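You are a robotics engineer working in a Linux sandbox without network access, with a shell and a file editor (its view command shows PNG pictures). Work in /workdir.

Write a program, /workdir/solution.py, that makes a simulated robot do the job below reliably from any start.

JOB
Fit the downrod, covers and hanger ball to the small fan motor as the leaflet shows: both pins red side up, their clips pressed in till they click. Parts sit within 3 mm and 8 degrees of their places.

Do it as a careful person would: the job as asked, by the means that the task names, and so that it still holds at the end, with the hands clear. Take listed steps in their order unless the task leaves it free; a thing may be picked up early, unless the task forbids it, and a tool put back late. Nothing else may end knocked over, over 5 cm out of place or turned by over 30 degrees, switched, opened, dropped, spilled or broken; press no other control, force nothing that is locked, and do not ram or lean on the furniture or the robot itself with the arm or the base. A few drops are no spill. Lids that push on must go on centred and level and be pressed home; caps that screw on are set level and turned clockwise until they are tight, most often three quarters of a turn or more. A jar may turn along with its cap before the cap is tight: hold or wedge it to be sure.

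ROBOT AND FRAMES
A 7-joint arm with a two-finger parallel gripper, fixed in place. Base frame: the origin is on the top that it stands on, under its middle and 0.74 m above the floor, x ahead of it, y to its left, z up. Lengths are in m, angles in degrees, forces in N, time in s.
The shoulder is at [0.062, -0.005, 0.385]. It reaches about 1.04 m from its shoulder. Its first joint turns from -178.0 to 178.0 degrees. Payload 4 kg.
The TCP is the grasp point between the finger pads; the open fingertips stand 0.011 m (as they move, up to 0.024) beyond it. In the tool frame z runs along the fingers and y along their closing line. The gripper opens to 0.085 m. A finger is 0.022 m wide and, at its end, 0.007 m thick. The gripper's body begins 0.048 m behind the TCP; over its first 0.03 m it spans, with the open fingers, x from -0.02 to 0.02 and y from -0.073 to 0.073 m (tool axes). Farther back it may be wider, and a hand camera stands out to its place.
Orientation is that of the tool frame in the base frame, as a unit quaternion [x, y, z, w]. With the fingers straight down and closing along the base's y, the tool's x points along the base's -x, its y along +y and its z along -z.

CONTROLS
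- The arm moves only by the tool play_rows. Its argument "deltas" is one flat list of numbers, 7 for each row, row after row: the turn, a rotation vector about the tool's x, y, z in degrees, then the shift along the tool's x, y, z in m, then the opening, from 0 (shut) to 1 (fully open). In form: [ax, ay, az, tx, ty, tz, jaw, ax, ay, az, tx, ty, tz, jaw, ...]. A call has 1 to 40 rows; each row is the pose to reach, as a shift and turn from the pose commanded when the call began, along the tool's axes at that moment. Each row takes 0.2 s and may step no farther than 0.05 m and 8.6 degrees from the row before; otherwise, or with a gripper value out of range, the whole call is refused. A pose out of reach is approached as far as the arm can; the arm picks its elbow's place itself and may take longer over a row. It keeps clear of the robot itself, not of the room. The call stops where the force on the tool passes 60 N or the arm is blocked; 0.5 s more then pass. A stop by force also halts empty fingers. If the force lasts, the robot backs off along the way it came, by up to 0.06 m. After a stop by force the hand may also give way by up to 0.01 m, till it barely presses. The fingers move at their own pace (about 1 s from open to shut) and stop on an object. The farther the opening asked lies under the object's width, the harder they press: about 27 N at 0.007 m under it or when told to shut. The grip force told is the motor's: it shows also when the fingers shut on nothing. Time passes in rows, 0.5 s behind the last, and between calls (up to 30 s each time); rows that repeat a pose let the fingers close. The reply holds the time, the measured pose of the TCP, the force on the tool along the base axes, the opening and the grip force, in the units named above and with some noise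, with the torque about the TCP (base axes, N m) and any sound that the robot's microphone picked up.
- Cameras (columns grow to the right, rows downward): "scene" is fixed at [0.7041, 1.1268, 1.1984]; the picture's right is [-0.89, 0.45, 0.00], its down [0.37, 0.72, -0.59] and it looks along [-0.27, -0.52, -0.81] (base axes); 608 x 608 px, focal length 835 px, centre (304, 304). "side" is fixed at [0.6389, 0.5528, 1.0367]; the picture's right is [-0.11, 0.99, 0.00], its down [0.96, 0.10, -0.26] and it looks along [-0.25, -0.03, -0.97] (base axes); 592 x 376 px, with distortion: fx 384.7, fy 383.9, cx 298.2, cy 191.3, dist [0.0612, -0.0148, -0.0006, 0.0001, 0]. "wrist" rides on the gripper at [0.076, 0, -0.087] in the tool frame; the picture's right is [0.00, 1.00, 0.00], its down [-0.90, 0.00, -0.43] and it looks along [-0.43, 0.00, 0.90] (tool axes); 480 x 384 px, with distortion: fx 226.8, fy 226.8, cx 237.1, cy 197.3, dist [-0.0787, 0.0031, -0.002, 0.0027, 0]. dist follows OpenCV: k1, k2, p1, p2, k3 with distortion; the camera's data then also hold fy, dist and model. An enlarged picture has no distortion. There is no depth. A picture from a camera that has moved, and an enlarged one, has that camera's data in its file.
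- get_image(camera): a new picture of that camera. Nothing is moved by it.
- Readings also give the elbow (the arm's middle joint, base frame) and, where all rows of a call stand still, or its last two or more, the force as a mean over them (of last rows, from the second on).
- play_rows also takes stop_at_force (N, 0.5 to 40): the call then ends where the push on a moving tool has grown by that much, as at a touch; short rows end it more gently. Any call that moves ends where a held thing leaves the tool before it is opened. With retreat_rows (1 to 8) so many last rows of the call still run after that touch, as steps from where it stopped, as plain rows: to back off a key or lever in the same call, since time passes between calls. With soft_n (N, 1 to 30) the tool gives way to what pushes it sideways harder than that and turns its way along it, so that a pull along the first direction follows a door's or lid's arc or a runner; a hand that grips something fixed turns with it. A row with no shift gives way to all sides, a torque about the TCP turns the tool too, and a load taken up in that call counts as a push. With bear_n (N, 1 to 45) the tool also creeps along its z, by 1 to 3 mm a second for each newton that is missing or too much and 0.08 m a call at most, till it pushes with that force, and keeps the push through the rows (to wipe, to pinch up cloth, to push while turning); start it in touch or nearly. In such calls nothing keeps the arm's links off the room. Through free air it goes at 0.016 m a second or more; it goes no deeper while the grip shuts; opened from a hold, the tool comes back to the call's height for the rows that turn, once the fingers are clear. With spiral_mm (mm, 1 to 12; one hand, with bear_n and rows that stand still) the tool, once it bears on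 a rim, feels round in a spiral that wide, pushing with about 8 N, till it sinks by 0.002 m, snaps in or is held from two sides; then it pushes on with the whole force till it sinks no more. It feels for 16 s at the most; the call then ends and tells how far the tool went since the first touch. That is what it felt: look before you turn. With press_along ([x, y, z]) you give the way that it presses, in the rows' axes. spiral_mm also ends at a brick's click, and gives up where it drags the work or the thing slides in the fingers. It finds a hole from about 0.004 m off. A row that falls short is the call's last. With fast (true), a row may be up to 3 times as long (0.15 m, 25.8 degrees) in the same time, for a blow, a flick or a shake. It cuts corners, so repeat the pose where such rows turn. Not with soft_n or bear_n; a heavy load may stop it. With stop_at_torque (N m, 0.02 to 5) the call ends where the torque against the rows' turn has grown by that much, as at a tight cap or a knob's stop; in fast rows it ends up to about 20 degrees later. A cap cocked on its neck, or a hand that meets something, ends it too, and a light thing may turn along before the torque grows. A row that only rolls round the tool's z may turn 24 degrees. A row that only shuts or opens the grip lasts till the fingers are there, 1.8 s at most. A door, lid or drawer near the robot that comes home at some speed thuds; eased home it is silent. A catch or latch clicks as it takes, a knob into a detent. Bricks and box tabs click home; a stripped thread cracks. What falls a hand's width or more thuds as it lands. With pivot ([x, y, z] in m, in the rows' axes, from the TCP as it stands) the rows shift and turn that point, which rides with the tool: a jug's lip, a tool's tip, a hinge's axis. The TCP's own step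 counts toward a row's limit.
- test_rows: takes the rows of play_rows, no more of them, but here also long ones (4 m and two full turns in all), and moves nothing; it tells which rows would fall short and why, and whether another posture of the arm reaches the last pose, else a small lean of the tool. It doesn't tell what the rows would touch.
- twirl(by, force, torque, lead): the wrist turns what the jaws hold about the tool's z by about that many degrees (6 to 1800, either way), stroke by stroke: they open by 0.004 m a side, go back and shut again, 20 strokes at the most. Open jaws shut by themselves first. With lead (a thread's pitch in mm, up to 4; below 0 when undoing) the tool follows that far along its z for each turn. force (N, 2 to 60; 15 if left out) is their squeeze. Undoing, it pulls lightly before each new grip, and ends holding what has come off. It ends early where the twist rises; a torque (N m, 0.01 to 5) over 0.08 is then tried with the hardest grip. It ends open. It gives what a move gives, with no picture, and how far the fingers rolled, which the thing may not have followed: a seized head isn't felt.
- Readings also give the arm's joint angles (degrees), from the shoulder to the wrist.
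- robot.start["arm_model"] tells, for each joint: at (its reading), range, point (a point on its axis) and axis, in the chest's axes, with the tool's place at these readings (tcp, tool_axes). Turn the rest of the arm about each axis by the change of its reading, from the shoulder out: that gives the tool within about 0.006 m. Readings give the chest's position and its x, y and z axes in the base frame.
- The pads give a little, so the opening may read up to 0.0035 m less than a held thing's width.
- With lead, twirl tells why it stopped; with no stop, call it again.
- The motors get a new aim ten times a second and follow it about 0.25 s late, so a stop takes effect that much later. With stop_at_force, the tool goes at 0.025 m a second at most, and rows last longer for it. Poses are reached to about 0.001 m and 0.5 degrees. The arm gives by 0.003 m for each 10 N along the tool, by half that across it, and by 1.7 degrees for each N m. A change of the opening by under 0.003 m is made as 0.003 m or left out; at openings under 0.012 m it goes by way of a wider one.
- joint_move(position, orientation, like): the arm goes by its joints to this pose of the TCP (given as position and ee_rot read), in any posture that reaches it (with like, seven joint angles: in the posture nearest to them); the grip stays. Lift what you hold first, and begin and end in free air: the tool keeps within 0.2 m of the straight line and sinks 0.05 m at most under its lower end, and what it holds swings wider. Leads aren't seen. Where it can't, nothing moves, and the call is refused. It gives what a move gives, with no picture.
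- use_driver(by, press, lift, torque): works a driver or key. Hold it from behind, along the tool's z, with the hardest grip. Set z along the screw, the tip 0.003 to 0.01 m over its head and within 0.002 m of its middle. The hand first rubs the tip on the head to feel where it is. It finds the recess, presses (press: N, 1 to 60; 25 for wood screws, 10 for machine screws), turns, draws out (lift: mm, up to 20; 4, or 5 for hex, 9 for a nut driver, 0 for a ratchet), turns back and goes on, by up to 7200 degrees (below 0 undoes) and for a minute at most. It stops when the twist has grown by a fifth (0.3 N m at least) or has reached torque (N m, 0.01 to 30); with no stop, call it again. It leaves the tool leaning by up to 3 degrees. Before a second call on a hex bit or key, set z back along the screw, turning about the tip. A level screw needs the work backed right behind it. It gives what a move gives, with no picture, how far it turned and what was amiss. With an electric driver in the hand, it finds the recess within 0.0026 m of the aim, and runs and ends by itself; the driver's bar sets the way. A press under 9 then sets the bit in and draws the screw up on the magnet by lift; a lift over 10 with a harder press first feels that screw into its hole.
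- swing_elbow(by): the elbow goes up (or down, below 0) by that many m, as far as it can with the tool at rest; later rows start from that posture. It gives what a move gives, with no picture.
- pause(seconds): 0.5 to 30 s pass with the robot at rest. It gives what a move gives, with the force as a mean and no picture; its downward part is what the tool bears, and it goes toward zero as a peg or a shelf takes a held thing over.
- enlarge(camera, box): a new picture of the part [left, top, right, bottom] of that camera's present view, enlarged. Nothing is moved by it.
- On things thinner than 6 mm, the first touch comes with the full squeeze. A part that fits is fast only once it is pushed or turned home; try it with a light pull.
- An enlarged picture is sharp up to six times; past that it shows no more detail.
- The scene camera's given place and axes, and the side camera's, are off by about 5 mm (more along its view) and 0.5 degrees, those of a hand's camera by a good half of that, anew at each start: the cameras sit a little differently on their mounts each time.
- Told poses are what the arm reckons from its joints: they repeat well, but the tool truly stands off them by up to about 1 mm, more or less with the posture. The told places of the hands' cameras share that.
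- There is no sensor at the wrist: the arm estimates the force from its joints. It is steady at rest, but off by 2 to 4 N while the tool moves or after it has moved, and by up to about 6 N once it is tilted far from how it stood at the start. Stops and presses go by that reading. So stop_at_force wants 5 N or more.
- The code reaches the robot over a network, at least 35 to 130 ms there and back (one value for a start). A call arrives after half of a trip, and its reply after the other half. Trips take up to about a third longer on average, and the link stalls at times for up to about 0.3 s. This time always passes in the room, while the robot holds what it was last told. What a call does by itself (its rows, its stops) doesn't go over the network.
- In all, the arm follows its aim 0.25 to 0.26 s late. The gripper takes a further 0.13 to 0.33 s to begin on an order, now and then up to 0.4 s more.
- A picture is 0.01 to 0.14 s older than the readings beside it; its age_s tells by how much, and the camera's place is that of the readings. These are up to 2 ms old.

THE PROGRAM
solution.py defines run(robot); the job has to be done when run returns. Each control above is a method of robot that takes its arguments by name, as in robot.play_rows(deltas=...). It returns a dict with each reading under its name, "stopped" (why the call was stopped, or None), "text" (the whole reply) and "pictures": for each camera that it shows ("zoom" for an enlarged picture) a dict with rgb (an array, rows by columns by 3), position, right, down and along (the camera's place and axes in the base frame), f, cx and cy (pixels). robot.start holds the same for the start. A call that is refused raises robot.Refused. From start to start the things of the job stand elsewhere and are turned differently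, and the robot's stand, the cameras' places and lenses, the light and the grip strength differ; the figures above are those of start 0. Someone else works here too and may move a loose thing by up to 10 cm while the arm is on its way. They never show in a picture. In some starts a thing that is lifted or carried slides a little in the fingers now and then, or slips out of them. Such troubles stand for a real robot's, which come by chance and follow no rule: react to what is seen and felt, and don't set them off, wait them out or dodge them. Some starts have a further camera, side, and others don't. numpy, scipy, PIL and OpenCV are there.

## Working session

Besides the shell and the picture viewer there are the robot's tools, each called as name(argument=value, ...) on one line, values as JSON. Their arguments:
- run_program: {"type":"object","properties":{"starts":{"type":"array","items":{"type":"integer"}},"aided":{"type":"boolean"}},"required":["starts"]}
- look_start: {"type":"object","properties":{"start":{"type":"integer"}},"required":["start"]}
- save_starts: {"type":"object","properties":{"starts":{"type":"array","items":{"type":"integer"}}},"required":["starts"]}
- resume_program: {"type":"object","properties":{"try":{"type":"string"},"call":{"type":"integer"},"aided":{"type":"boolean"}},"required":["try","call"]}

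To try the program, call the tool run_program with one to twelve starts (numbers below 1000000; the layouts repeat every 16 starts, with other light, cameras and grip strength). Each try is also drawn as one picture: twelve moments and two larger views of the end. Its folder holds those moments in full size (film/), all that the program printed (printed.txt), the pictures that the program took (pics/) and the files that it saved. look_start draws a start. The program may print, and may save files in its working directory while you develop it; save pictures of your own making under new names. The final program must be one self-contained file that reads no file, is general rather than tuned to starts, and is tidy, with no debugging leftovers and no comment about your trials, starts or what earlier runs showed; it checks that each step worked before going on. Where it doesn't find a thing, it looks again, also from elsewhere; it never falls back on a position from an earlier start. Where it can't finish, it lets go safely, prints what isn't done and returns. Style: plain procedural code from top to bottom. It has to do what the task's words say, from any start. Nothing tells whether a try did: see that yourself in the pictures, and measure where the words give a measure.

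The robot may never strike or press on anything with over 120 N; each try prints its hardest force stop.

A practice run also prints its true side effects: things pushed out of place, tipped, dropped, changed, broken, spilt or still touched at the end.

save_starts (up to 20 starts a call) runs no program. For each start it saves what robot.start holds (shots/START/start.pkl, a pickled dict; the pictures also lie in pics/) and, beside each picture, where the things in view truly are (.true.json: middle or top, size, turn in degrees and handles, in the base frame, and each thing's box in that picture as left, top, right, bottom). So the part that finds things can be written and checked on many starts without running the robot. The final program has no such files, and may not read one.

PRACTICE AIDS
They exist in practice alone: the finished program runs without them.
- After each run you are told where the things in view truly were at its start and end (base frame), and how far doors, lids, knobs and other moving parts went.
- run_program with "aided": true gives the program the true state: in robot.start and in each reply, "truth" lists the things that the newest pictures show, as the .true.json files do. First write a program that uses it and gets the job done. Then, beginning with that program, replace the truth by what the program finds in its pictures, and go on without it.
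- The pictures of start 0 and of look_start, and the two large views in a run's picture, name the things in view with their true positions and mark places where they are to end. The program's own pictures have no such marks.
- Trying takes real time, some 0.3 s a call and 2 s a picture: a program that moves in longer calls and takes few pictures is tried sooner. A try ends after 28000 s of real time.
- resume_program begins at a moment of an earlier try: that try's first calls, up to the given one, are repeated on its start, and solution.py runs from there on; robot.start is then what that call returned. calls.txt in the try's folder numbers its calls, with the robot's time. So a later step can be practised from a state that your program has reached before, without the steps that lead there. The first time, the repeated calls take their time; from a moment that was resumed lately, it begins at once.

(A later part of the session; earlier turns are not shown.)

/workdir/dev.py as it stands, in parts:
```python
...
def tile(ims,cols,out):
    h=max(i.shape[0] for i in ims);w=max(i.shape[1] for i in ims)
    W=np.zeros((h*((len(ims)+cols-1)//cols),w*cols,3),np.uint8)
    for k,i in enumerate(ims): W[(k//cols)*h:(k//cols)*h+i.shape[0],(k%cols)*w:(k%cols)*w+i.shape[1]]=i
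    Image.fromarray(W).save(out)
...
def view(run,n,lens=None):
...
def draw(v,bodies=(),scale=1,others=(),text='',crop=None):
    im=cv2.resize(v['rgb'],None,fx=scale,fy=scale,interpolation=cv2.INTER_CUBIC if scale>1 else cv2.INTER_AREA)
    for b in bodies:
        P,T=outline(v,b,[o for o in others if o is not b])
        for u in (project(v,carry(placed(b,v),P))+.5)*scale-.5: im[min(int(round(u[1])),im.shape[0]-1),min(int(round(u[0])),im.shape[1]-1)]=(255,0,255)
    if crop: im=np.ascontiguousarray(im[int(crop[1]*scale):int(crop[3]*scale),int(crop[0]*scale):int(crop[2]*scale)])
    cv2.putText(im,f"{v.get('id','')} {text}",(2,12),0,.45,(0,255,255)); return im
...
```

```bash
cd /workdir; cat src/f_kit.py src/g_find.py t/trace.py t/collect3.py dev.py sv.py
```

```text
# ---------------------------------------------------------------- finding the kit

def kit_from_colour(views):
    """The pose at which the green board, with the motor standing on it, best matches the views."""
    pitch, axis = 6.0, np.arange(-1250.0, 1251.0, 6.0)
    x, y = np.meshgrid(axis, axis)
    layers = []
    for height in (BOARD_TOP, 45.0):
        green = np.zeros(x.shape, np.float32)
        for view in views:
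            pixels = project(view, np.dstack([x, y, np.full(x.shape, height)]))
            r, g, b = np.moveaxis(sample(view["rgb"], pixels).astype(np.float32) + 3, -1, 0)
            green += np.where((g > 1.12 * r) & (g > 1.18 * b), 1.0, -0.3) * in_picture(view, pixels) * (r + g + b > 15)
        layers.append(np.clip(green, -0.3, 1))
    u, v = np.meshgrid(*[np.arange(-75, 76) * pitch] * 2)
    motor = cv2.filter2D(layers[1], -1, -2 * (np.hypot(u, v) < 98).astype(np.float32))
    best = (-np.inf, None)
    for yaw in range(0, 360, 3):
        outside = SHAPES["board"]["distance"](carry(turn(Z, -yaw), np.dstack([u, v, np.full(u.shape, BOARD_TOP)])))
        pattern = np.where(outside <= 0, np.hypot(u, v) > 150, -1.5 * (outside < 40)).astype(np.float32)
        _, score, _, (column, row) = cv2.minMaxLoc(cv2.filter2D(layers[0], -1, pattern) + motor)
        if score > best[0]:
            best = score, shift(axis[column], axis[row], 0) @ turn(Z, yaw)
    return best[1]




def place_kit(T):
    for name in ("motor", "board", "holders"):
        things[name] = estimate(T, [4, 4, 0.3, 0.03, 0.03, 0.5], SHAPES[name])


def outward(point):
    """The azimuth that points away from the robot."""
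    return heading(point - rig["arm"]["points"][0])


def over(x, y):
    """Brings the wrist camera high over a point of the kit frame, with the fingers out of the way."""
    point = carry(kit(), [x, y, BOARD_TOP])
    look_from(point - 115 * turn(Z, outward(point))[:3, 0], outward(point), -10, 460)
    return point


def find_kit():
    """Finds the board and the motor on it; where the guess is not borne out, looks from further places."""
    views = [snapshot("scene"), snapshot("wrist")]
    for azimuth in (0, 50, -50, 100, -100):
        place_kit(kit_from_colour(views))
        board = doubt(things["board"], [30, 30, 0.3, 0.03, 0.03, 4])
        try:
            over(0, -30)
            views.append(snapshot("wrist"))
            found = fit([(views[-1], board)], [board, rig["lens"]["wrist"]], 40, [things["motor"]])[0, 0]
            log("board", found, pose_text(inverse(board["prior"]) @ board["T"]))
            if found > 0.5:
                return place_kit(board["T"])
        except Trouble:
            pass
        things.clear()
        travel(turn(Z, azimuth) @ shift(480, 0, 420) @ hand_turn(0, -20))
        views.append(snapshot("wrist"))
    raise Trouble("the kit was not found")


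def calibrate():
    """Measures how both cameras really sit, on the coupling and on the fingers."""
    motor, board, lens = things["motor"], things["board"], rig["lens"]
    coupling, pairs = carry(kit(), [0, 0, 105]), []
    set_jaws(50)
    for azimuth in (-80, 0, 80):
        T = shift(coupling + [0, 0, 80]) @ hand_turn(outward(coupling) + azimuth)
        glide(T) if pairs else travel(T)
        pairs.append((close_up("wrist", coupling, 90), motor))
    unknowns = [motor, lens["wrist"]] + [view["drift"] for view, _ in pairs]
    fit(pairs, unknowns, 15)
    for opening in (50, 14):
        set_jaws(opening)
        view = close_up("wrist", carry(rig["tool"], [6, 0, 0]), max(45, opening + 25))
        pairs.append((view, estimate(np.eye(4), [1] * 6, fingers_shape(view["width"]), held=True)))
    found = fit(pairs, unknowns, 2)
    log("calibrate", found[:, 0].round(2), pose_text(lens["wrist"]["T"]), pose_text(inverse(motor["prior"]) @ motor["T"]))
    if found[:, 0].min() < 0.6:
        raise Trouble("the motor's coupling was not recognised")
    place_kit(motor["T"])
    set_jaws(FULL_OPENING)


def calibrate_scene_camera():
    """Measures how the scene camera really stands, on the board and the coupling."""
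    lens, motor = rig["lens"]["scene"], things["motor"]
    pairs = [(snapshot("scene"), things["board"])]
    fit(pairs, [lens], 30, [motor])
    pairs.append((close_up("scene", carry(kit(), [0, 0, 105]), 90), motor))
    found = fit(pairs, [lens], 8, [motor])
    log("scene", found.round(2).ravel(), pose_text(lens["T"]))
    rely_on(lens, [0.7, 0.7, 1.5, 0.02, 0.02, 0.1])


# ---------------------------------------------------------------- measuring parts

def tool_now():
    return rig["tool"] @ rig["drift"]


def pose_of(name):
    return tool_now() @ things[name]["T"] if things[name]["held"] else things[name]["T"]


def middle_of(name):
    return carry(pose_of(name), things[name]["shape"]["bound"][0])


def bystanders(but=None):
    """What may stand between a camera and a part."""
    return [thing for name, thing in things.items() if name != but and not thing.get("lost")]


def both_cameras(point, size):
    wrist, scene = close_up("wrist", point, size), close_up("scene", point, size)
    scene["drift"] = wrist["drift"]
    return [wrist, scene]


def agreement(found):
    """The share of an outline that lies on edges, over several views, each counted by how much of it it shows."""
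    weights = np.minimum(found[:, 1], 0.3)
    return float(found[:, 0] @ weights / max(weights.sum(), 0.15))


def best_fit(views, bodies, unknowns, others, searches):
    """Fits the bodies to the views, with ever wider searches while one of them sits badly. Returns their agreements."""
    start, best = [u["T"] for u in unknowns], None
    for search in searches:
        for u, T in zip(unknowns, start):
            u["T"] = T
        found = fit([(view, body) for body in bodies for view in views], unknowns, search, others)
        quality = [agreement(rows) for rows in found.reshape(len(bodies), len(views), 2)]
        if best is None or sum(quality) > sum(best[0]) + 0.03:
            best = quality, [(u["T"], u["scatter"]) for u in unknowns]; rig["dbg"] = found.round(2).tolist(), search
        if min(best[0]) > 0.75:
            break
    for u, (T, scatter) in zip(unknowns, best[1]):
        u.update(T=T, scatter=scatter)
    return best[0]


def observe(point, size, names, loose={}):
    """Looks at the named things and refits the held one, those that are loose by a given spread, and the arm's drift.

    Returns how well the first of them agrees with the pictures."""
    views = both_cameras(point, size)
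    drift, lens = views[0]["drift"], rig["lens"]["scene"]
    free = [doubt(things[name], spread) for name, spread in loose.items()] + [things[name] for name in names if things[name]["held"]]
    before = {n: things[n]["T"] for n in names}
    quality = best_fit(views, [things[name] for name in names], free + [drift, lens], bystanders(), (0, 4, 12))
    rig["drift"] = drift["T"]
    log("observe", names, np.round(quality, 2).tolist(), rig["dbg"], "drift", pose_text(rig["drift"]))
    for n in names:
        if things[n]["held"] or n in loose: log("    ", n, "change", pose_text(inverse(before[n]) @ things[n]["T"]), "now", pose_text(in_kit(pose_of(n))))
    return quality[0]


# ---------------------------------------------------------------- finding the parts

def attitudes(part):
    """How a part may rest on a level top, before it is turned about the vertical."""
    if part == "pin":
        return [shift(16, 0, 6.9) @ turn(Y, -6.5) @ turn(X, roll) for roll in (0, 90)], range(0, 360, 10)
    return [np.eye(4)], (0,)


def scan(view, part, spots, reach):
    """Slides the part's outline over the picture, up to reach mm from each spot. Returns poses, the likeliest first."""
    shape, eye, found = SHAPES[part], eye_pose(view)[:3, 3], []
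    rests, yaws = attitudes(part)
    for spot, rest, yaw in product(spots, rests, yaws):
        body = dict(T=shift(spot) @ turn(Z, yaw) @ rest, shape=shape, held=False)
        points, tangents = edges_from(shape, carry(inverse(body["T"]), eye))
        chosen = np.linspace(0, len(points) - 1, 130).astype(int)
        chosen = chosen[~hidden(carry(body["T"], points[chosen]), eye, shape, body["T"])]
        steps = int(reach * pixels_per_mm(view, body))
        scores = shift_scores(view, *pixels_and_normals(view, body, points[chosen], tangents[chosen]), steps)
        for colour, probes in patches(part, body["T"], eye):
            scores *= 0.4 + 0.6 * slide([colour_maps(view)[colour]] * len(probes), project(view, probes), steps)
        _, score, _, jump = cv2.minMaxLoc(scores)
        middle = carry(body["T"], shape["bound"][0])
        found.append((score, shift(on_plane(view, project(view, middle) + jump - steps, middle[2]) - middle) @ body["T"]))
    return sorted(found, key=lambda pair: -pair[0])


def sweep(view, part):
    """Scans all of the board and the table round it that the view shows."""
    height = np.ptp(carry(attitudes(part)[0][0], SHAPES[part]["skin"])[:, 2])
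    pitch = np.clip(2600 / height, 25, 130)
    spots = [(x, y, BOARD_TOP) for x in np.arange(-450, 450, pitch) + pitch / 2 for y in np.arange(-225, 165, pitch) + pitch / 2]
    spots = carry(kit(), spots)
    return scan(view, part, spots[in_picture(view, project(view, spots), -pitch / 3)], 0.6 * pitch)


def floor_gap(T, shape):
    """How far a part at T is above the board and the table."""
    x, y, z = carry(inverse(kit()) @ T, shape["skin"]).T
    return np.min(z - BOARD_TOP * (SHAPES["board"]["distance"](np.c_[x, y, 0 * z + 1]) < 0))


def variants(part, T, eye):
    """The ways in which a part seen at about T may lie, each with the spread of its tilt."""
    shape = SHAPES[part]
    middle = carry(T, shape["bound"][0])
    if part in ("rod", "clip") and T[2, 2] > 0.9:
        return [(T, 2.0)]
    edge = np.abs(carry(inverse(kit()), middle)[:2] - SHAPES["board"]["bound"][0][:2]) - [360, 160]
    astride = abs(edge.max()) < shape["bound"][1]
    if part == "pin":
        turns = [turn(Z, heading(T[:3, 0])) @ turn(Y, pitch) @ turn(X, roll)
                 for pitch in ((-6.5, -18, 5) if astride else (-6.5,)) for roll in (0, 90, 180, 270)]
    else:
        level = turn(Z, heading(T[:3, 0]))
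        turns = [turn(kit()[:3, 1 - np.argmax(edge)], tilt) @ level for tilt in ((0, 12, -12) if astride else (0,))]
    poses = []
    for R in turns:
        pose = shift(middle) @ R @ shift(-shape["bound"][0])
        for _ in range(2):
            pose = shift((middle - eye) * floor_gap(pose, shape) / (eye[2] - middle[2])) @ pose
        poses.append((pose, 6.0 if astride else 1.5))
    return poses


def tint(views, part, T, others):
    """How well the colours at a part's place match its own, in the views that show them."""
    matches = {}
    for view in views:
        for k, (colour, probes) in enumerate(patches(part, T, eye_pose(view)[:3, 3])):
            probes = probes[in_sight(view, probes, others)]
            if len(probes):
                matches.setdefault(colour, []).append(sample(colour_maps(view)[colour], project(view, probes)[None]).mean())
    return float(np.mean([np.mean(values) for values in matches.values()] or [1.0]))


def recognise(name, T):
    """Looks closely at where a part may be and tries each way that it may lie there. Returns whether it is there."""
    part, shape = kind(name), SHAPES[kind(name)]
    views = both_cameras(carry(T, shape["bound"][0]), 2.3 * shape["bound"][1] + 20)
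    others, rated = bystanders(name), []
    for pose, tilt in variants(part, T, eye_pose(views[0])[:3, 3]):
        body = dict(T=pose, shape=shape, held=False)
        doubt(body, [3, 3, 2, tilt, tilt, 8], inverse(pose) @ shift(carry(pose, shape["bound"][0])))
        views[0]["drift"]["T"] = rig["drift"]
        edges = best_fit(views, [body], [body, views[0]["drift"]], others, (0, 6))[0]
        colour = tint(views, part, body["T"], others)
        rated.append((edges * (0.4 + 0.6 * colour), body, (round(edges, 2), round(colour, 2), rig["dbg"])))
    quality, body, dbg = max(rated, key=lambda pair: pair[0])
    log("recognise", name, round(quality, 2), dbg, pose_text(in_kit(body["T"])), "others", [round(r[0], 2) for r in rated])
    if quality > 0.5:
        things[name] = body
    return quality > 0.5


def usual_place(name):
    """Where the kit's holders have a part, which is where to look first."""
    x, y = CLIP_BLOCKS[name == "upper clip"]
    places = dict(rod=shift(*ROD_HOLDER, BOARD_TOP) @ turn(Z, 25), clip=shift(x, y - 2.4, 13.7))
    return [kit() @ places[kind(name)]] if kind(name) in places else []


def search(names, near=()):
    """Looks down on the table from one place after another, first over the given points, till the parts are found."""
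    missing = list(names)
    lookouts = [carry(inverse(kit()), point)[:2] for point in near]
    for x, y in lookouts + [(230, -50), (-230, -50), (0, -130), (330, -150), (-330, -150), (150, 60), (-150, 60)]:
        over(x, y)
        view, swept = mosaic(), {}
        for name in list(missing):
            part, tried = kind(name), []
            if part not in swept:
                swept[part] = [T for score, T in sweep(view, part) if score > 0.25]
            for T in usual_place(name) + swept[part]:
                middle = carry(T, SHAPES[part]["bound"][0])
                new = all(np.linalg.norm(middle - other) > 15 for other in tried)
                if len(tried) < 4 and new and stands_free(name, T, view):
                    tried.append(middle)
                    if recognise(name, T):
                        missing.remove(name)
                        break
        if not missing:
            return
    raise Trouble("not found: " + ", ".join(missing))


def stands_free(name, T, view):
    """Whether the view shows this place and nothing else is known to be there."""
    middle = carry(T, SHAPES[kind(name)]["bound"][0])[None]
    return len(in_sight(view, middle, bystanders(name))) and clearance(middle, [name, "board", "table"]) > 2


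# ======== development tracing
import pickle, time, traceback
np.set_printoptions(precision=1, suppress=True, linewidth=200)
_log = [None]; _n = [0]; _t0 = time.time()
def log(*a):
    if _log[0] is None: _log[0] = open('log.txt', 'a', buffering=1)
    print(*a, file=_log[0])
def pose_text(T):
    return '%s %s' % (np.round(T[:3, 3], 1), np.round(Rotation.from_matrix(T[:3, :3]).as_euler('ZYX', degrees=True), 1))
def in_kit(T):
    return inverse(kit()) @ T if 'motor' in things else T
class Traced:
    def __init__(s, robot): s.r = robot; s.start = robot.start; s.Refused = robot.Refused; s.n = 0
    def __getattr__(s, name):
        def call(**k):
            extra = {a: b for a, b in k.items() if a not in ('deltas', 'position', 'orientation', 'like')}
            try: r = getattr(s.r, name)(**k)
            except s.Refused as e:
                log('  REFUSED', name, e, np.round(k.get('like', 0))); raise
            s.n += 1
            if 'position' in r:
                T = shift(1000 * np.array(r['position'])); T[:3, :3] = Rotation.from_quat(r['ee_rot']).as_matrix()
                known = ('stopped', 'text', 't', 'position', 'ee_rot', 'force', 'wrist_torque', 'width', 'grasp_force', 'joint angles', 'elbow', "joints allow a turn about the tool's z of", 'chest position', 'chest axes', 'truth', 'pictures')
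                log(' #%d' % s.n, name[:5], extra or '', 't', r['t'], pose_text(in_kit(T)), 'F', in_kit(np.eye(4))[:3, :3] @ r['force'], 'w', round(r['width'] * 1000, 1), r['stopped'] or '', {a: b for a, b in r.items() if a not in known} or '', np.round(r['joint angles']).astype(int) if name == 'joint_move' else '')
            else: log(' #%d' % s.n, name, k.get('camera', r['text']))
            if 'truth' in r: rig['truth'] = r['truth']
            return r
        return call
_make_view = make_view
def make_view(picture, camera):
    v = _make_view(picture, camera); _n[0] += 1; v['id'] = _n[0]
    with open('view%03d.pkl' % _n[0], 'wb') as f:
        pickle.dump(dict(picture={k: (cv2.imencode('.png', np.asarray(x).astype(np.uint8))[1] if k == 'rgb' else x) for k, x in picture.items()}, camera=camera, joints=rig['joints'], arm=rig['arm'], tool=rig['tool'], width=rig['width'], mount=rig['mount'], drift=rig['drift'], call=getattr(rig['robot'], 'n', 0),
                         lens={k: l['T'] for k, l in rig['lens'].items()}, things={k: (t['T'], t['held']) for k, t in things.items()}, truth=rig.get('truth')), f)
    log('   view', _n[0], camera)
    return v

def checkpoint(label):
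    n = rig['robot'].n
    state = dict(rig={k: v for k, v in rig.items() if k != 'robot' and not isinstance(k, tuple)}, things={k: {a: b for a, b in t.items() if a != 'shape'} for k, t in things.items()}, n=n, view=_n[0])
    pickle.dump(state, open('state%03d.pkl' % n, 'wb')); log('==== checkpoint', label, 'call', n)
def restore(robot, run, n):
    state = pickle.load(open('/workdir/runs/%s/state%03d.pkl' % (run, n), 'rb'))
    rig.clear(); things.clear(); rig.update(state['rig'], robot=Traced(robot)); rig['robot'].n = state['n']; _n[0] = state['view']
    for k, t in state['things'].items(): things[k] = dict(t, shape=SHAPES[k.split()[-1]])
    log('restored', run, n, 'off by', np.array(robot.start['position']) * 1000 - rig['tool'][:3, 3] if 'position' in robot.start else '')
def run(robot):
    set_up(Traced(robot))
    try:
        find_kit(); calibrate(); over(230, -50); calibrate_scene_camera()
        search(["cover", "canopy", "rod", "ball", "ring", "lower pin", "upper pin", "lower clip", "upper clip"])
    except Exception:
        log(traceback.format_exc()); print(traceback.format_exc()[-400:])
    checkpoint('found')
    for w in (4.5, 6, 8, 13):
        set_jaws(0); glide(rig['aim'], dwell=4); rig['opening'] = w; out = []
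        for k in range(5):
            r = rig['robot'].play_rows(deltas=[0, 0, 0, 0, 0, 0.0002 * (-1) ** k, w / 85]); out.append((r['t'], r['width']))
        log('JAW', w, out)
import json,numpy as np,cv2
from PIL import Image
def load(path):
    c=json.load(open(path[:-4]+'.json')); c={k:(np.array(v) if isinstance(v,list) else v) for k,v in c.items()}
    c['rgb']=np.array(Image.open(path).convert('RGB')); return c
def pr(c,P):
    d=np.array(P)-c['position']; z=d@c['along']
    return np.stack([c['f']*(d@c['right'])/z+c['cx']-.5,c['f']*(d@c['down'])/z+c['cy']-.5],-1)
def rect(c,O,ex,ey,xr,yr,res=0.1,grid=5,shift=(0,0)):
    """rectified picture on a plane, mm grid"""
    xs=np.arange(xr[0],xr[1],res); ys=np.arange(yr[1],yr[0],-res)
    X,Y=np.meshgrid(xs,ys); P=np.array(O)+(X[...,None]*np.array(ex)+Y[...,None]*np.array(ey))/1000
    uv=(pr(c,P)+shift).astype(np.float32); im=cv2.remap(c['rgb'],uv[...,0],uv[...,1],cv2.INTER_CUBIC)
    ov=im.copy()
    for x in range(int(np.ceil(xr[0]/grid))*grid,int(xr[1]),grid):
        u=int(round((x-xr[0])/res)); cv2.line(ov,(u,0),(u,len(ys)),(0,255,255),1); 
    for y in range(int(np.ceil(yr[0]/grid))*grid,int(yr[1]),grid):
        v=int(round((yr[1]-y)/res)); cv2.line(ov,(0,v),(len(xs),v),(0,255,255),1)
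    im=cv2.addWeighted(im,.75,ov,.25,0)
    for x in range(int(np.ceil(xr[0]/grid))*grid,int(xr[1]),grid): cv2.putText(im,str(x),(int((x-xr[0])/res)+1,10),0,.35,(255,0,255))
    for y in range(int(np.ceil(yr[0]/grid))*grid,int(yr[1]),grid): cv2.putText(im,str(y),(0,int((yr[1]-y)/res)-1),0,.35,(255,0,255))
    return im
def tile(ims,cols,out):
    h=max(i.shape[0] for i in ims);w=max(i.shape[1] for i in ims)
    W=np.zeros((h*((len(ims)+cols-1)//cols),w*cols,3),np.uint8)
    for k,i in enumerate(ims): W[(k//cols)*h:(k//cols)*h+i.shape[0],(k%cols)*w:(k%cols)*w+i.shape[1]]=i
    Image.fromarray(W).save(out)
import pickle,core
from core import *
np.set_printoptions(precision=2,suppress=True,linewidth=200)
def lenses(): return dict(wrist=estimate(np.eye(4),[3,3,4,.3,.3,.3]),scene=estimate(np.eye(4),[5,5,10,.5,.5,.5]))
def view(run,n,lens=None):
    d=pickle.load(open(f'runs/{run}/view{n:03d}.pkl','rb')); p=d['picture']; p['rgb']=cv2.imdecode(p['rgb'],1)
    if lens is None:
        lens=lenses()
        for k in lens: lens[k]['T']=d['lens'][k]
    if 'arm' not in rig: set_up(types.SimpleNamespace(start=pickle.load(open('shots/0/start.pkl','rb'))))
    if 'arm' in d: rig['arm']=d['arm']
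    rig['joints']=d['joints'] if 'joints' in d else (postures(d['tool'],np.zeros(7)) or [np.zeros(7)])[0]
    rig.update(tool=d['tool'],width=d['width'],mount=d['mount'],lens=lens,drift=d.get('drift',np.eye(4)))
    v=make_view(p,d['camera']); v.update(id=n,things=d['things'],truth=d['truth'],call=d['call'],reading=d['tool']); return v
def draw(v,bodies=(),scale=1,others=(),text='',crop=None):
    im=cv2.resize(v['rgb'],None,fx=scale,fy=scale,interpolation=cv2.INTER_CUBIC if scale>1 else cv2.INTER_AREA)
    for b in bodies:
        P,T=outline(v,b,[o for o in others if o is not b])
        for u in (project(v,carry(placed(b,v),P))+.5)*scale-.5: im[min(int(round(u[1])),im.shape[0]-1),min(int(round(u[0])),im.shape[1]-1)]=(255,0,255)
    if crop: im=np.ascontiguousarray(im[int(crop[1]*scale):int(crop[3]*scale),int(crop[0]*scale):int(crop[2]*scale)])
    cv2.putText(im,f"{v.get('id','')} {text}",(2,12),0,.45,(0,255,255)); return im
def pt(T): return '%s %s'%(np.round(T[:3,3],2),np.round(Rotation.from_matrix(T[:3,:3]).as_euler('ZYX',degrees=True),2))
from scipy.spatial import cKDTree
from scipy.optimize import least_squares
def refine(pairs,unknowns,par,rebuild,reaches=(6,4,3,2),others=(),psig=2.0):
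    """joint fit of poses and shape parameters; rebuild(par) resets the bodies' shapes"""
    keys=list(par); p00=np.array([par[k] for k in keys],float)
    for reach in reaches:
        rebuild(par); obs=[]; pairs=[(v,b) for v,b in pairs if len(outline(v,b,[o for o in others if o is not b])[0])>3]
        for v,b in pairs:
            P,T=outline(v,b,[o for o in others if o is not b]); px,n=pixels_and_normals(v,b,P,T); o,c=nearest_edges(v,px,n,reach)
            obs.append((P,T,px+o[:,None]*n,n,np.sqrt(c)))
        T0=[u['T'].copy() for u in unknowns]; last=[None]
        def res(x):
            if last[0] is None or np.any(last[0]!=x[:len(keys)]):
                par.update(zip(keys,x)); rebuild(par); last[0]=x[:len(keys)].copy()
            out=[(x[:len(keys)]-p00)/psig]
            for i,u in enumerate(unknowns):
                d=x[len(keys)+6*i:][:6]; u['T']=T0[i]@shift(d[:3])@turn(d[3:]); E=inverse(u['prior'])@u['T']; out.append(np.r_[E[:3,3],turn_vector(E)]/u['spread'])
            for (v,b),(P,T,t,n,c) in zip(pairs,obs):
                Q,U=edges_from(b['shape'],carry(inverse(placed(b,v)),eye_pose(v)[:3,3]))
                j=cKDTree(np.c_[Q,3*U]).query(np.c_[P,3*T])[1]
                Q=Q[j]+U[j]*np.sum((P-Q[j])*U[j],1)[:,None]
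                r=np.sum((project(v,carry(placed(b,v),Q))-t)*n,1); s=0.4*reach
                out.append(c*r/np.sqrt(1+(r/s)**2))
            return np.concatenate(out)
        x=np.r_[[par[k] for k in keys],np.zeros(6*len(unknowns))]
        for it in range(3):
            r=res(x); J=np.array([(res(x+0.004*e)-r)/0.004 for e in np.eye(len(x))]).T
            d=np.linalg.lstsq(J,-r,rcond=None)[0]
            x=min((x+a*d for a in (0,.1,.3,.6,1)),key=lambda y:np.sum(res(y)**2))
        res(x)
    print({k:round(float(v),2) for k,v in par.items()},np.array([support(v,b,others) for v,b in pairs]))

import types,glob
def truth_of(n):
    tr={}
    for f in sorted(glob.glob(f'shots/{n}/pics/*.true.json')):
        for t in json.load(open(f))['things']: tr[(t['name'],tuple(t['centre']))]=t
    return list(tr.values())
def true_things(tr):
    out={}
    rod=[t for t in tr if 'short' in t['name']][0]
    K=shift(rod['centre'][0]*1000,rod['centre'][1]*1000,0)@turn(Z,rod['yaw']-25)@shift(-175,-65,0)
    for n in ('motor','board','holders'): out[n]=estimate(K,[1,1,.4,.05,.05,.3],SHAPES[n])
    k=0
    for t in tr:
        n=t['name'].split()[-1].replace('downrod','rod'); T=shift(np.array(t['centre'])*1000)@turn(Z,t['yaw'])
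        if n=='pin':
            k+=1; R=turn(Y,-t['tilt']) if t['tilt']<60 else turn(Y,-5)@turn(X,90)
            out['pin %d'%k]=estimate(T@R@shift(16,0,0),[1]*6,SHAPES['pin'])
        elif n in ('rod','cover','ring','canopy','ball'):
            if t['tilt']>2: T=shift(T[:3,3])@turn(K[:3,0],t['tilt'])
            out[n]=estimate(T@shift(0,0,-SHAPES[n]['bound'][0][2]),[1]*6,SHAPES[n])
    for i,(x,y) in enumerate(CLIP_BLOCKS): out['clip %d'%(i+1)]=estimate(K@shift(x,y-3.5,13.2)@turn(X,1.),[1]*6,SHAPES['clip'])
    return out
def world(n):
    st=pickle.load(open(f'shots/{n}/start.pkl','rb')); set_up(types.SimpleNamespace(start=st)); things.update(true_things(truth_of(n))); return st
# sv.py run cols width ids... : montage of saved views -> v/a.png
import sys
from dev import *
run,cols,w=sys.argv[1],int(sys.argv[2]),int(sys.argv[3])
ims=[]
for n in sys.argv[4:]:
    v=view(run,int(n)); ims.append(draw(v,scale=min(w/v['rgb'].shape[1],0.8*w/v['rgb'].shape[0])))
tile(ims,cols,'v/a.png')
```

```bash
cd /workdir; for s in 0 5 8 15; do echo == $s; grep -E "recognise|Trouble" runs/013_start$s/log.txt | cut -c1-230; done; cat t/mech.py
```

```text
== 0
recognise cover 0.85 (0.88, 0.94, ([[0.88, 0.9], [0.89, 1.0]], 0)) [184.2 -18.9   7.6] [-90.    0.1   0.1] others [0.85]
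recognise canopy 0.1 (0.22, 0.14, ([[0.23, 0.45], [0.2, 0.5]], 0)) [175.8  -8.6   8.4] [-90.    0.7   0.9] others [0.1]
recognise rod 0.9 (0.96, 0.9, ([[0.98, 1.0], [0.95, 0.95]], 0)) [175.8  63.8  10.3] [26.  -0.  -0.1] others [0.9]
recognise ball 0.47 (0.66, 0.51, ([[0.68, 1.0], [0.65, 1.0]], 0)) [274.6  55.5   9.5] [-85.9   0.3  -0. ] others [0.47]
recognise ball 0.45 (0.45, 1.0, ([[0.36, 0.28], [0.61, 0.14]], 0)) [178.6 -16.4  10. ] [-99.8   0.    0.3] others [0.45]
recognise lower pin 0.73 (0.86, 0.74, ([[0.88, 1.0], [0.84, 1.0]], 6)) [220.2 122.   15.4] [-142.2  -15.3   -0.6] others [0.56, 0.41, 0.41, 0.34, 0.73, 0.49, 0.55, 0.41, 0.45, 0.34, 0.32, 0.31]
recognise upper pin 0.7 (0.77, 0.84, ([[0.72, 1.0], [0.82, 1.0]], 0)) [222.2 119.3  21.2] [-144.8  -11.4   -2.1] others [0.61, 0.51, 0.49, 0.4, 0.48, 0.38, 0.34, 0.31, 0.7, 0.45, 0.49, 0.56]
recognise lower clip 0.67 (0.67, 1.0, ([[0.93, 0.99], [0.41, 0.99]], 0)) [ -12.1 -111.5    7.5] [-91.5  -7.5   2.4] others [0.67]
recognise upper clip 0.55 (0.55, 1.0, ([[0.88, 1.0], [0.22, 1.0]], 0)) [186.8 -63.4  10.9] [-87.   -1.4  -0.8] others [0.55]
recognise canopy 0.93 (0.95, 0.96, ([[1.0, 0.71], [0.9, 0.76]], 0)) [-206.6   63.5    9.1] [-90.    0.1  -0.1] others [0.93]
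recognise ring 0.95 (0.95, 1.0, ([[0.96, 0.76], [0.94, 0.77]], 0)) [-262.5  -99.9   10. ] [-90.   -0.1   0.1] others [0.95]
recognise ball 0.51 (0.67, 0.6, ([[0.69, 1.0], [0.66, 1.0]], 0)) [274.5  55.7   9.1] [-88.5   0.3  -0.1] others [0.51]
== 5
recognise cover 0.81 (0.84, 0.95, ([[0.8, 1.0], [0.87, 1.0]], 0)) [348.6 -93.9   8.5] [-45.    0.1  -0. ] others [0.81, 0.35, 0.39]
recognise rod 0.96 (0.96, 0.99, ([[0.95, 1.0], [0.98, 0.82]], 0)) [176.5  64.   10.5] [24.1 -0.1  0. ] others [0.96]
recognise ball 0.6 (0.71, 0.75, ([[0.7, 1.0], [0.72, 1.0]], 0)) [274.9  55.1   9.9] [-44.9   0.2   0.1] others [0.6]
recognise lower pin 0.8 (0.92, 0.8, ([[0.93, 1.0], [0.9, 1.0]], 0)) [237.9 106.6  17. ] [-12.5  -6.2  -1.2] others [0.8, 0.48, 0.74, 0.62, 0.65, 0.51, 0.69, 0.48, 0.53, 0.47, 0.45, 0.45]
recognise upper pin 0.42 (0.5, 0.73, ([[0.52, 1.0], [0.47, 1.0]], 0)) [ -39.8 -178.5   17.6] [-176.5  -10.    88.2] others [0.36, 0.42, 0.38, 0.41, 0.33, 0.4, 0.36, 0.32, 0.41, 0.32, 0.33, 0.3]
recognise upper pin 0.7 (0.79, 0.8, ([[0.74, 1.0], [0.84, 1.0]], 0)) [ 180.5 -203.4    8.6] [-33.5   7.3 -89.5] others [0.38, 0.52, 0.48, 0.5, 0.27, 0.34, 0.4, 0.4, 0.41, 0.61, 0.45, 0.7]
recognise lower clip 0.52 (0.52, 1.0, ([[0.75, 1.0], [0.3, 1.0]], 6)) [402.  114.4   3.6] [-46.5   2.7  -2.7] others [0.52]
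recognise upper clip 0.63 (0.63, 1.0, ([[0.83, 0.92], [0.43, 0.96]], 6)) [ -78.3 -192.     0.8] [-60.8   4.2   1. ] others [0.63]
recognise canopy 0.9 (0.9, 1.0, ([[0.95, 0.71], [0.86, 0.87]], 0)) [-230.5   63.6    9.2] [-45.    0.2   0.1] others [0.9]
recognise ring 0.92 (0.92, 1.0, ([[0.91, 0.73], [0.92, 0.75]], 0)) [-400.7   -6.5    0.2] [-45.   0.  -0.] others [0.92]
== 8
recognise cover 0.82 (0.86, 0.91, ([[0.8, 1.0], [0.93, 1.0]], 0)) [ 163.7 -123.6    8.1] [-45.1  -0.    0.1] others [0.82]
recognise rod 0.87 (0.94, 0.87, ([[0.98, 1.0], [0.91, 0.95]], 0)) [175.8  63.8  10. ] [24.9 -0.  -0.1] others [0.87]
recognise ball 0.59 (0.71, 0.71, ([[0.72, 1.0], [0.71, 1.0]], 0)) [274.8  55.2  10.2] [-45.    0.2   0.2] others [0.59]
recognise lower pin 0.53 (0.63, 0.73, ([[0.75, 1.0], [0.51, 1.0]], 6)) [ 251.2 -198.6   12.4] [-90.9  -7.9   0.6] others [0.53, 0.39, 0.46, 0.31, 0.37, 0.33, 0.38, 0.34, 0.5, 0.32, 0.39, 0.31]
recognise upper pin 0.36 (0.45, 0.66, ([[0.38, 0.96], [0.51, 0.93]], 0)) [ 239.2 -192.    13.8] [ 4.1 -4.7 88.7] others [0.29, 0.36, 0.34, 0.34, 0.25, 0.34, 0.3, 0.27, 0.25, 0.29, 0.31, 0.32]
recognise upper pin 0.48 (0.58, 0.73, ([[0.7, 0.92], [0.46, 0.85]], 6)) [ 248.7 -192.6   22.6] [ -91.2    2.1 -177.6] others [0.37, 0.37, 0.44, 0.37, 0.36, 0.35, 0.4, 0.32, 0.32, 0.32, 0.48, 0.31]
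recognise upper pin 0.63 (0.72, 0.79, ([[0.62, 1.0], [0.81, 1.0]], 6)) [ 347.2 -146.7   18. ] [-127.3  -15.    -2.6] others [0.47, 0.31, 0.44, 0.35, 0.63, 0.43, 0.54, 0.34, 0.52, 0.33, 0.46, 0.37]
recognise lower clip 0.61 (0.61, 1.0, ([[0.83, 1.0], [0.38, 1.0]], 6)) [405.3 114.4   5. ] [-45.2   0.4   1.3] others [0.61]
recognise upper clip 0.51 (0.51, 1.0, ([[0.86, 1.0], [0.15, 1.0]], 0)) [ 199.2 -150.3   10.5] [-43.7  -4.9  -2.4] others [0.51]
recognise canopy 0.85 (0.91, 0.88, ([[1.0, 0.71], [0.83, 0.8]], 0)) [-209.1   49.9    8.7] [-45.1   0.2   0.1] others [0.85]
recognise ring 0.94 (0.94, 1.0, ([[0.91, 0.76], [0.97, 0.77]], 0)) [-332.4  -96.3    8.8] [-45.1   0.1   0.3] others [0.94, 0.7, 0.87]
== 15
recognise cover 0.84 (0.89, 0.92, ([[0.87, 0.97], [0.9, 1.0]], 0)) [  -5.6 -172.7    8.4] [-90.   -0.    0.1] others [0.84, 0.38, 0.32]
recognise rod 0.69 (0.95, 0.55, ([[0.98, 1.0], [0.93, 0.95]], 0)) [175.6  64.2   9.5] [24.9  0.1 -0.1] others [0.69]
recognise ball 0.44 (0.69, 0.39, ([[0.68, 1.0], [0.7, 1.0]], 0)) [275.   55.2   9.7] [-90.9   0.2  -0. ] others [0.44]
recognise lower pin 0.85 (0.93, 0.86, ([[0.9, 1.0], [0.95, 1.0]], 0)) [ 258.3 -124.3   17. ] [-88.2  -6.3  -0.5] others [0.85, 0.59, 0.74, 0.52]
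recognise upper pin 0.66 (0.76, 0.79, ([[0.72, 1.0], [0.8, 1.0]], 6)) [ 258.1 -183.8   16.2] [ 63.  -19.6   0. ] others [0.56, 0.34, 0.41, 0.4, 0.66, 0.34, 0.58, 0.5, 0.44, 0.32, 0.34, 0.35]
recognise lower clip 0.53 (0.53, 1.0, ([[0.84, 0.96], [0.22, 0.95]], 6)) [ 169.5 -111.7    6. ] [-88.5  -6.5   3.5] others [0.53]
recognise upper clip 0.66 (0.66, 1.0, ([[0.97, 1.0], [0.35, 1.0]], 0)) [  17.1 -104.9    8.4] [-77.7   0.3  -1. ] others [0.66]
recognise canopy 0.78 (0.87, 0.82, ([[0.95, 0.76], [0.8, 0.83]], 0)) [-351.5    3.6    9.3] [-90.   -0.2   0.1] others [0.78, 0.36, 0.42]
recognise ring 0.95 (0.95, 1.0, ([[0.96, 0.74], [0.94, 0.75]], 0)) [-217.6   44.8    9.5] [-90.   0.  -0.] others [0.95]
recognise ball 0.29 (0.62, 0.13, ([[0.62, 0.47], [0.0, 0.0]], 6)) [  -5.5 -183.9   12. ] [-88.5  -3.7   0. ] others [0.29, 0.22, 0.29]
recognise ball 0.47 (0.69, 0.46, ([[0.68, 1.0], [0.7, 1.0]], 0)) [274.6  55.8   9.4] [-89.2   0.5  -0.2] others [0.47]
recognise ball 0.5 (0.73, 0.48, ([[0.77, 1.0], [0.69, 1.0]], 0)) [275.3  54.8  10. ] [-87.1  -0.    0.1] others [0.5]
def load_truth(robot):
    tr = robot.start['truth']; tr = tr['things'] if isinstance(tr, dict) else tr
    rod = [t for t in tr if 'short' in t['name']][0]
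    K = shift(rod['centre'][0] * 1000, rod['centre'][1] * 1000, 0) @ turn(Z, rod['yaw'] - 25) @ shift(-175, -65, 0)
    things['motor'] = estimate(K, [1, 1, .4, .05, .05, .3], SHAPES['motor'])
    things['board'] = estimate(K, [1] * 6, SHAPES['board'])
    k = 0
    for t in tr:
        n = t['name'].split()[-1].replace('downrod', 'rod')
        T = shift(np.array(t['centre']) * 1000) @ turn(Z, t['yaw'])
        if n == 'pin':
            k += 1; things['pin %d' % k] = estimate(T @ turn(Y, -t['tilt']) @ shift(16, 0, 0), [1] * 6, SHAPES['pin'])
        elif n in ('rod', 'cover', 'ring', 'canopy', 'ball'):
            things[n] = estimate(T @ shift(0, 0, -SHAPES[n]['bound'][0][2]), [1] * 6, SHAPES[n])
    for i, (x, y) in enumerate(CLIP_BLOCKS):
        things['clip %d' % (i + 1)] = estimate(K @ shift(x, y - 3.5, 13.2) @ turn(X, 1.0), [1] * 6, SHAPES['clip'])

def calibrate():
    motor = things['motor']; c = carry(kit(), [0, 0, 105]); out = heading(c - rig['arm']['points'][0])
    pairs = []
    for az in (-80, 0, 80):
        T = shift(c + [0, 0, 80]) @ hand_turn(out + az, 0)
        travel(T) if az == -80 else glide(T)
        pairs.append((close_up('wrist', c, 70), motor))
    unknowns = [motor, rig['lens']['wrist']] + [v['drift'] for v, _ in pairs]
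    log(fit(pairs, unknowns, 8))
    for w in (50, 14):
        set_jaws(w); v = close_up('wrist', carry(rig['tool'], [6, 0, 0]), max(45, w + 25))
        pairs.append((v, estimate(np.eye(4), [1] * 6, fingers_shape(v['width']), True)))
    log(fit(pairs, unknowns, 2), pose_text(rig['lens']['wrist']['T']), pose_text(inverse(motor['prior']) @ motor['T']))
    glide(shift(0, 0, 80) @ rig['aim'])
    v = close_up('scene', c, 100)
    log(fit([(v, motor)], [rig['lens']['scene']], 20), pose_text(rig['lens']['scene']['T']))
    things['board']['T'] = motor['T'].copy()

def fetch(name, goals):
    for _ in range(4):
        way, goal, place = plan_taking(name, goals)
        log('way', name, pose_text(way['T']), way['cost'], way['point'], 'relay' if goal is None else '')
        pick(name, way)
        if goal is not None: return goal
        travel(tool_for(name, shift(0, 0, 30) @ place))
        observe(middle_of(name), 80, [name], {name: [1, .3, 1, .5, 2, .5]})
        ap(name, shift(0, 0, 5) @ place)
        ap(name, shift(0, 0, -.5) @ place, pace=1.5, stop_at_force=6)
        let_go(name, back=0); glide(shift(0, 0, 45) @ rig['aim'])
        observe(middle_of(name), 80, [name], {name: [1, 1, 1, 3, 3, 3]})

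def ap(name, pose, **k):
    return glide(tool_for(name, pose), **k)

def do_rod():
    seat = kit() @ shift(0, 0, 91)
    fetch('rod', [(0, [seat])])
    travel(tool_for('rod', shift(0, 0, 45) @ seat))
    for h in (36, 35):
        observe(carry(kit(), [0, 0, 135]), 110, ['rod', 'motor'], {'rod': [1, .5, 1, .5, 1, 1]})
        ap('rod', shift(0, 0, h) @ seat, pace=5)
    ap('rod', shift(0, 0, -2) @ seat, pace=1.5, stop_at_force=7)
    observe(carry(kit(), [0, 0, 135]), 110, ['rod', 'motor'], {'rod': [1, .5, 1, .5, 1, 1]})
    let_go('rod')
    observe(carry(kit(), [0, 0, 180]), 170, ['rod', 'motor'], {'rod': [.3, .3, .5, 1, 1, 1]})

def do_pin(name, host, z):
    seat = lambda: things[host]['T'] @ shift(SLEEVE, 0, z)
    p = middle_of(name); look_from(p, heading(things[name]['T'][:3, 1]) if things[name]['T'][:3, 1] @ p > 0 else heading(-things[name]['T'][:3, 1]), 20, 190)
    observe(p, 70, [name], {name: [2, 2, 2, 3, 3, 3]})
    fetch(name, [(0, [seat(), seat() @ shift(48, 0, 0)])])
    travel(tool_for(name, shift(0, 0, 0) @ seat() @ shift(49, 0, 0)))
    for x in (46, 45):
        observe(carry(seat(), [10, 0, 0]), 90, [name, host], {name: [1, .3, 1, .5, 2, .5], **({host: [1, 1, .5, 1, 1, 2]} if host == 'ball' else {})})
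        ap(name, seat() @ shift(x, 0, 0), pace=5)
    ap(name, seat() @ shift(-2, 0, 0), pace=1.5, stop_at_force=8)
    observe(carry(seat(), [0, 0, 0]), 90, [name, host], {name: [1, .3, 1, .5, 2, .5], **({host: [1, 1, .5, 1, 1, 2]} if host == 'ball' else {})})
    let_go(name, 20)
    observe(carry(seat(), [0, 0, 0]), 90, [name, host], {name: [1, .3, .3, 3, .5, .5]})

def do_clip(name, pin, host):
    hole = lambda: things[pin]['T'] @ shift(-PIN_HOLE, 0, 0)
    look_from(hole()[:3, 3], heading(-kit()[:3, 0]), 10, 190)
    observe(hole()[:3, 3], 60, [pin, host], {pin: [1, .3, .3, 3, .5, .5]})
    p = middle_of(name); look_from(p, heading(-kit()[:3, 0]), 35, 170)
    observe(p, 60, [name], {name: [1, 2, 2, 3, 2, 2]})
    fetch(name, [(0, [hole() @ shift(0, 0, -9), hole() @ shift(0, 0, 8)])])
    travel(tool_for(name, hole() @ shift(-25, 10, 30)))
    observe(middle_of(name), 50, [name], {name: [1, .3, 1, .5, 2, .5]}); checkpoint('clip in hand')
    ap(name, hole() @ shift(0, 0, 8), pace=5)
    for z in (5, 4.5):
        observe(hole()[:3, 3] + [0, 0, 12], 55, [name, pin, host], {name: [1, .3, 1, .5, 2, .5], pin: [.5, .2, .2, 1, .3, .3]})
        ap(name, hole() @ shift(0, 0, z), pace=2)
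    observe(hole()[:3, 3] + [0, 0, 12], 55, [name, pin, host], {name: [1, .3, 1, .5, 2, .5], pin: [.5, .2, .2, 1, .3, .3]})
    for z in (0, -3, -6, -9, -12, -15):
        ap(name, hole() @ shift(0, 0, z), pace=.7, stop_at_force=25)
        observe(hole()[:3, 3] + [0, 0, 12], 55, [name, pin, host], {name: [1, .3, 1, .5, 2, .5], pin: [.5, .2, .2, 1, .3, .3]})
        if rig['clicks']: break
    rig['clicks'] = 0
    ap(name, pose_of(name))
    let_go(name, 4.5)
    observe(hole()[:3, 3] + [0, 0, 12], 55, [name, pin, host], {name: [1, 1, 1, 3, 3, 3]})

def do_sleeve(name, z):
    seat = fetch(name, [(0, [kit() @ turn(Z, a) @ shift(0, 0, h) for h in (z, 255)]) for a in (range(0, 360, 15) if name != 'ball' else [0])])[0]
    top = lambda: carry(things['rod']['T'], [0, 0, 152])
    over = lambda h: shift(top() + [0, 0, h] - seat[:3, 3]) @ seat
    travel(tool_for(name, over(14)))
    for h in (6, 3 if name != 'cover' else -45):
        observe(top() + [0, 0, 15], 130, [name, 'rod'], {name: [1, 1, 1, 1, 1, 1], 'rod': [.2, .2, .2, 1, 1, .5]})
        ap(name, over(h), pace=5)
    observe(middle_of(name), 130, [name, 'rod'], {name: [1, 1, 1, 1, 1, 1], 'rod': [.2, .2, .2, 1, 1, .5]})
    if not ap(name, over(-85 if name == 'cover' else -20), pace=1.5, stop_at_force=7):
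        if not ap(name, shift(0, 0, 28) @ seat, pace=4, stop_at_force=7):
            ap(name, shift(0, 0, -5) @ seat, pace=1.5, stop_at_force=7)
    observe(middle_of(name), 130, [name, 'rod'], {name: [1, 1, 1, 1, 1, 1], 'rod': [.2, .2, .2, 1, 1, .5]})
    let_go(name)
    observe(middle_of(name), 130, [name, 'rod'], {name: [1, 1, 1, 1, 1, 1], 'rod': [.2, .2, .2, 1, 1, .5]})

RESUME = ('009_start6', 53)
def run(robot):
    steps = [calibrate, do_rod, lambda: do_pin('pin 2', 'motor', LOWER_HOLE), lambda: do_clip('clip 1', 'pin 2', 'motor')]
    steps += [lambda n=n, z=z: do_sleeve(n, z) for n, z in (('cover', 80), ('ring', 142), ('canopy', 152), ('ball', 195))]
    steps += [lambda: do_pin('pin 1', 'ball', BALL_HOLE), lambda: do_clip('clip 2', 'pin 1', 'ball')]
    if RESUME: restore(robot, *RESUME)
    else: set_up(Traced(robot)); load_truth(robot); rig['step'] = 0
    things['holders'] = estimate(kit(), [1] * 6, SHAPES['holders'])
    try:
        while rig['step'] < len(steps):
            steps[rig['step']](); rig['step'] += 1; checkpoint(rig['step'])
    except Exception:
        log(traceback.format_exc()); print(traceback.format_exc()[-400:])
    print(time.time() - _t0)
```

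```bash
cd /workdir; rm -f v/a.png; python3 - <<'E'
from dev import *
ims=[]
for run,n in (('013_start8',18),('013_start8',19),('013_start15',16),('013_start15',17),('013_start15',32),('013_start15',33)):
    v=view(run,n); ims.append(draw(v,scale=min(400/v['rgb'].shape[1],320/v['rgb'].shape[0])))
tile(ims,3,'v/a.png'); print('ok')
E
```

```text
ok
```

View /workdir/v/a.png

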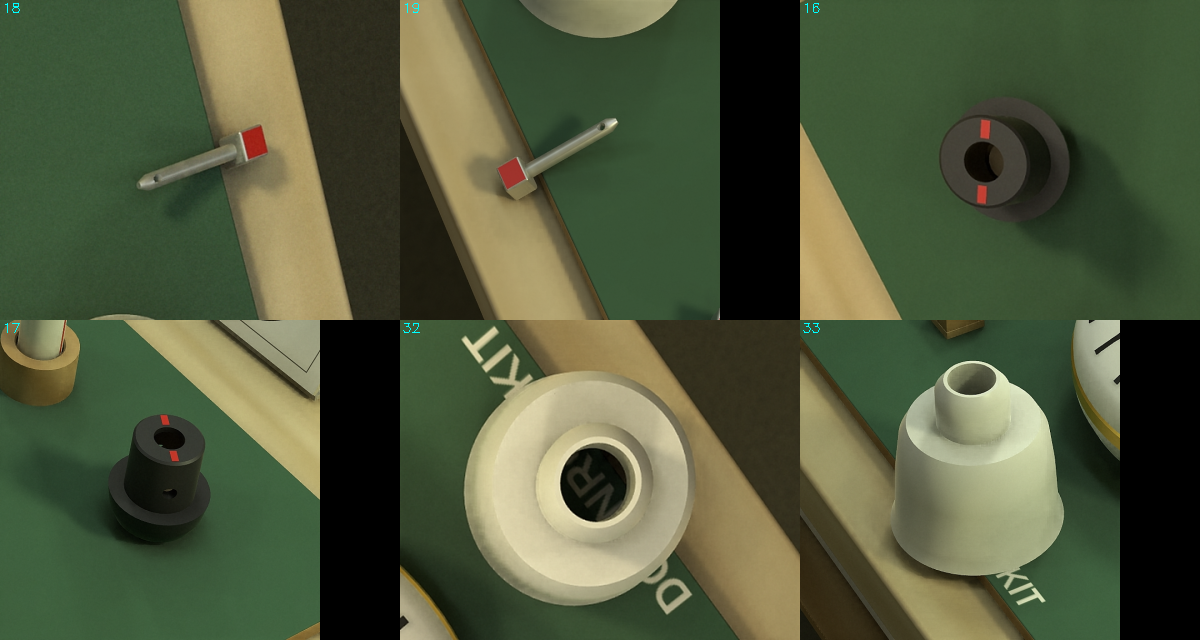

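```bash
cd /workdir; ls runs/013_start0 | grep -v view; ls runs/013_start0/pics | tail -5; cat runs/013_start0/printed.txt | head; tail -3 runs/013_start0/calls.txt | cut -c1-300; df -h . | tail -1; du -sh runs; grep -n "snap" -B12 -A6 runs/010_start6/log.txt | cut -c1-220 | head -60
```

```text
calls.txt
film
film.png
log.txt
pics
printed.txt
solution.py
state074.pkl
083_zoom.png
084_zoom.json
084_zoom.png
085_zoom.json
085_zoom.png
100 105.0 s play_rows
101 105.8 s play_rows
102 106.6 s play_rows
/dev/vda        252G  2.2G   80G   3% /
649M	runs
245-observe ['clip 1', 'pin 2', 'motor'] [0.9 0.7 0.9 0.8 0.8 0.9] drift [0.1 0.  0.7] [ 0.1 -0.4  0. ]
246-     clip 1 change [-0.4 -0.   0.2] [0.1 0.7 0.1] now [-19.9  -0.8  97.7] [-0.4  0.5 -1.3]
247-     pin 2 change [-0.1 -0.1  0. ] [-0.1 -0.1 -0.3] now [ 16.7  -0.6 106.4] [-0.6 -0.2 -1.9]
248- #184 play_ {'stop_at_force': 25} t 263.0 [-18.9  29.4 139.1] [ -91.3  -40.7 -180. ] F [2.  0.  5.7] w 1.2   
249- #185 pause {'seconds': 0.6} t 264.1 [-18.9  29.4 139.1] [ -91.3  -40.7 -180. ] F [ 2.1 -0.1  5.5] w 1.2  {'mean force': [1.54, 1.44, 5.54]} 
250- #186 enlarge wrist
251-   view 73 wrist
252- #187 enlarge scene
253-   view 74 scene
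254-observe ['clip 1', 'pin 2', 'motor'] [0.9 0.7 0.9 0.9 0.8 0.9] drift [-0.  -0.3  0.5] [ 0.  -0.4 -0. ]
255-     clip 1 change [ 0.1  0.  -0.1] [-0.2 -0.2  0. ] now [-19.6  -0.9  97.1] [-0.6 -0.3 -2. ]
256-     pin 2 change [-0.3  0.3  0.9] [ 0.1 -0.6  0.6] now [ 16.5  -0.3 107.3] [-0.5 -0.9 -1.3]
257: #188 play_ {'stop_at_force': 25} t 266.6 [-19.1  29.9 138.1] [ -91.8  -40.5 -179.2] F [ 1.9  2.5 11.5] w 1.2  {'heard': 'snap'} 
258- #189 pause {'seconds': 0.6} t 267.8 [-19.1  29.8 138.1] [ -91.8  -40.5 -179.2] F [ 2.1  2.3 11.6] w 1.2  {'mean force': [-0.35, 3.15, 11.53]} 
259- #190 enlarge wrist
260-   view 75 wrist
261- #191 enlarge scene
262-   view 76 scene
263-observe ['clip 1', 'pin 2', 'motor'] [0.9 0.7 0.9 1.  0.8 0.9] drift [ 0.  -0.2  0.5] [ 0.  -0.4 -0. ]
```

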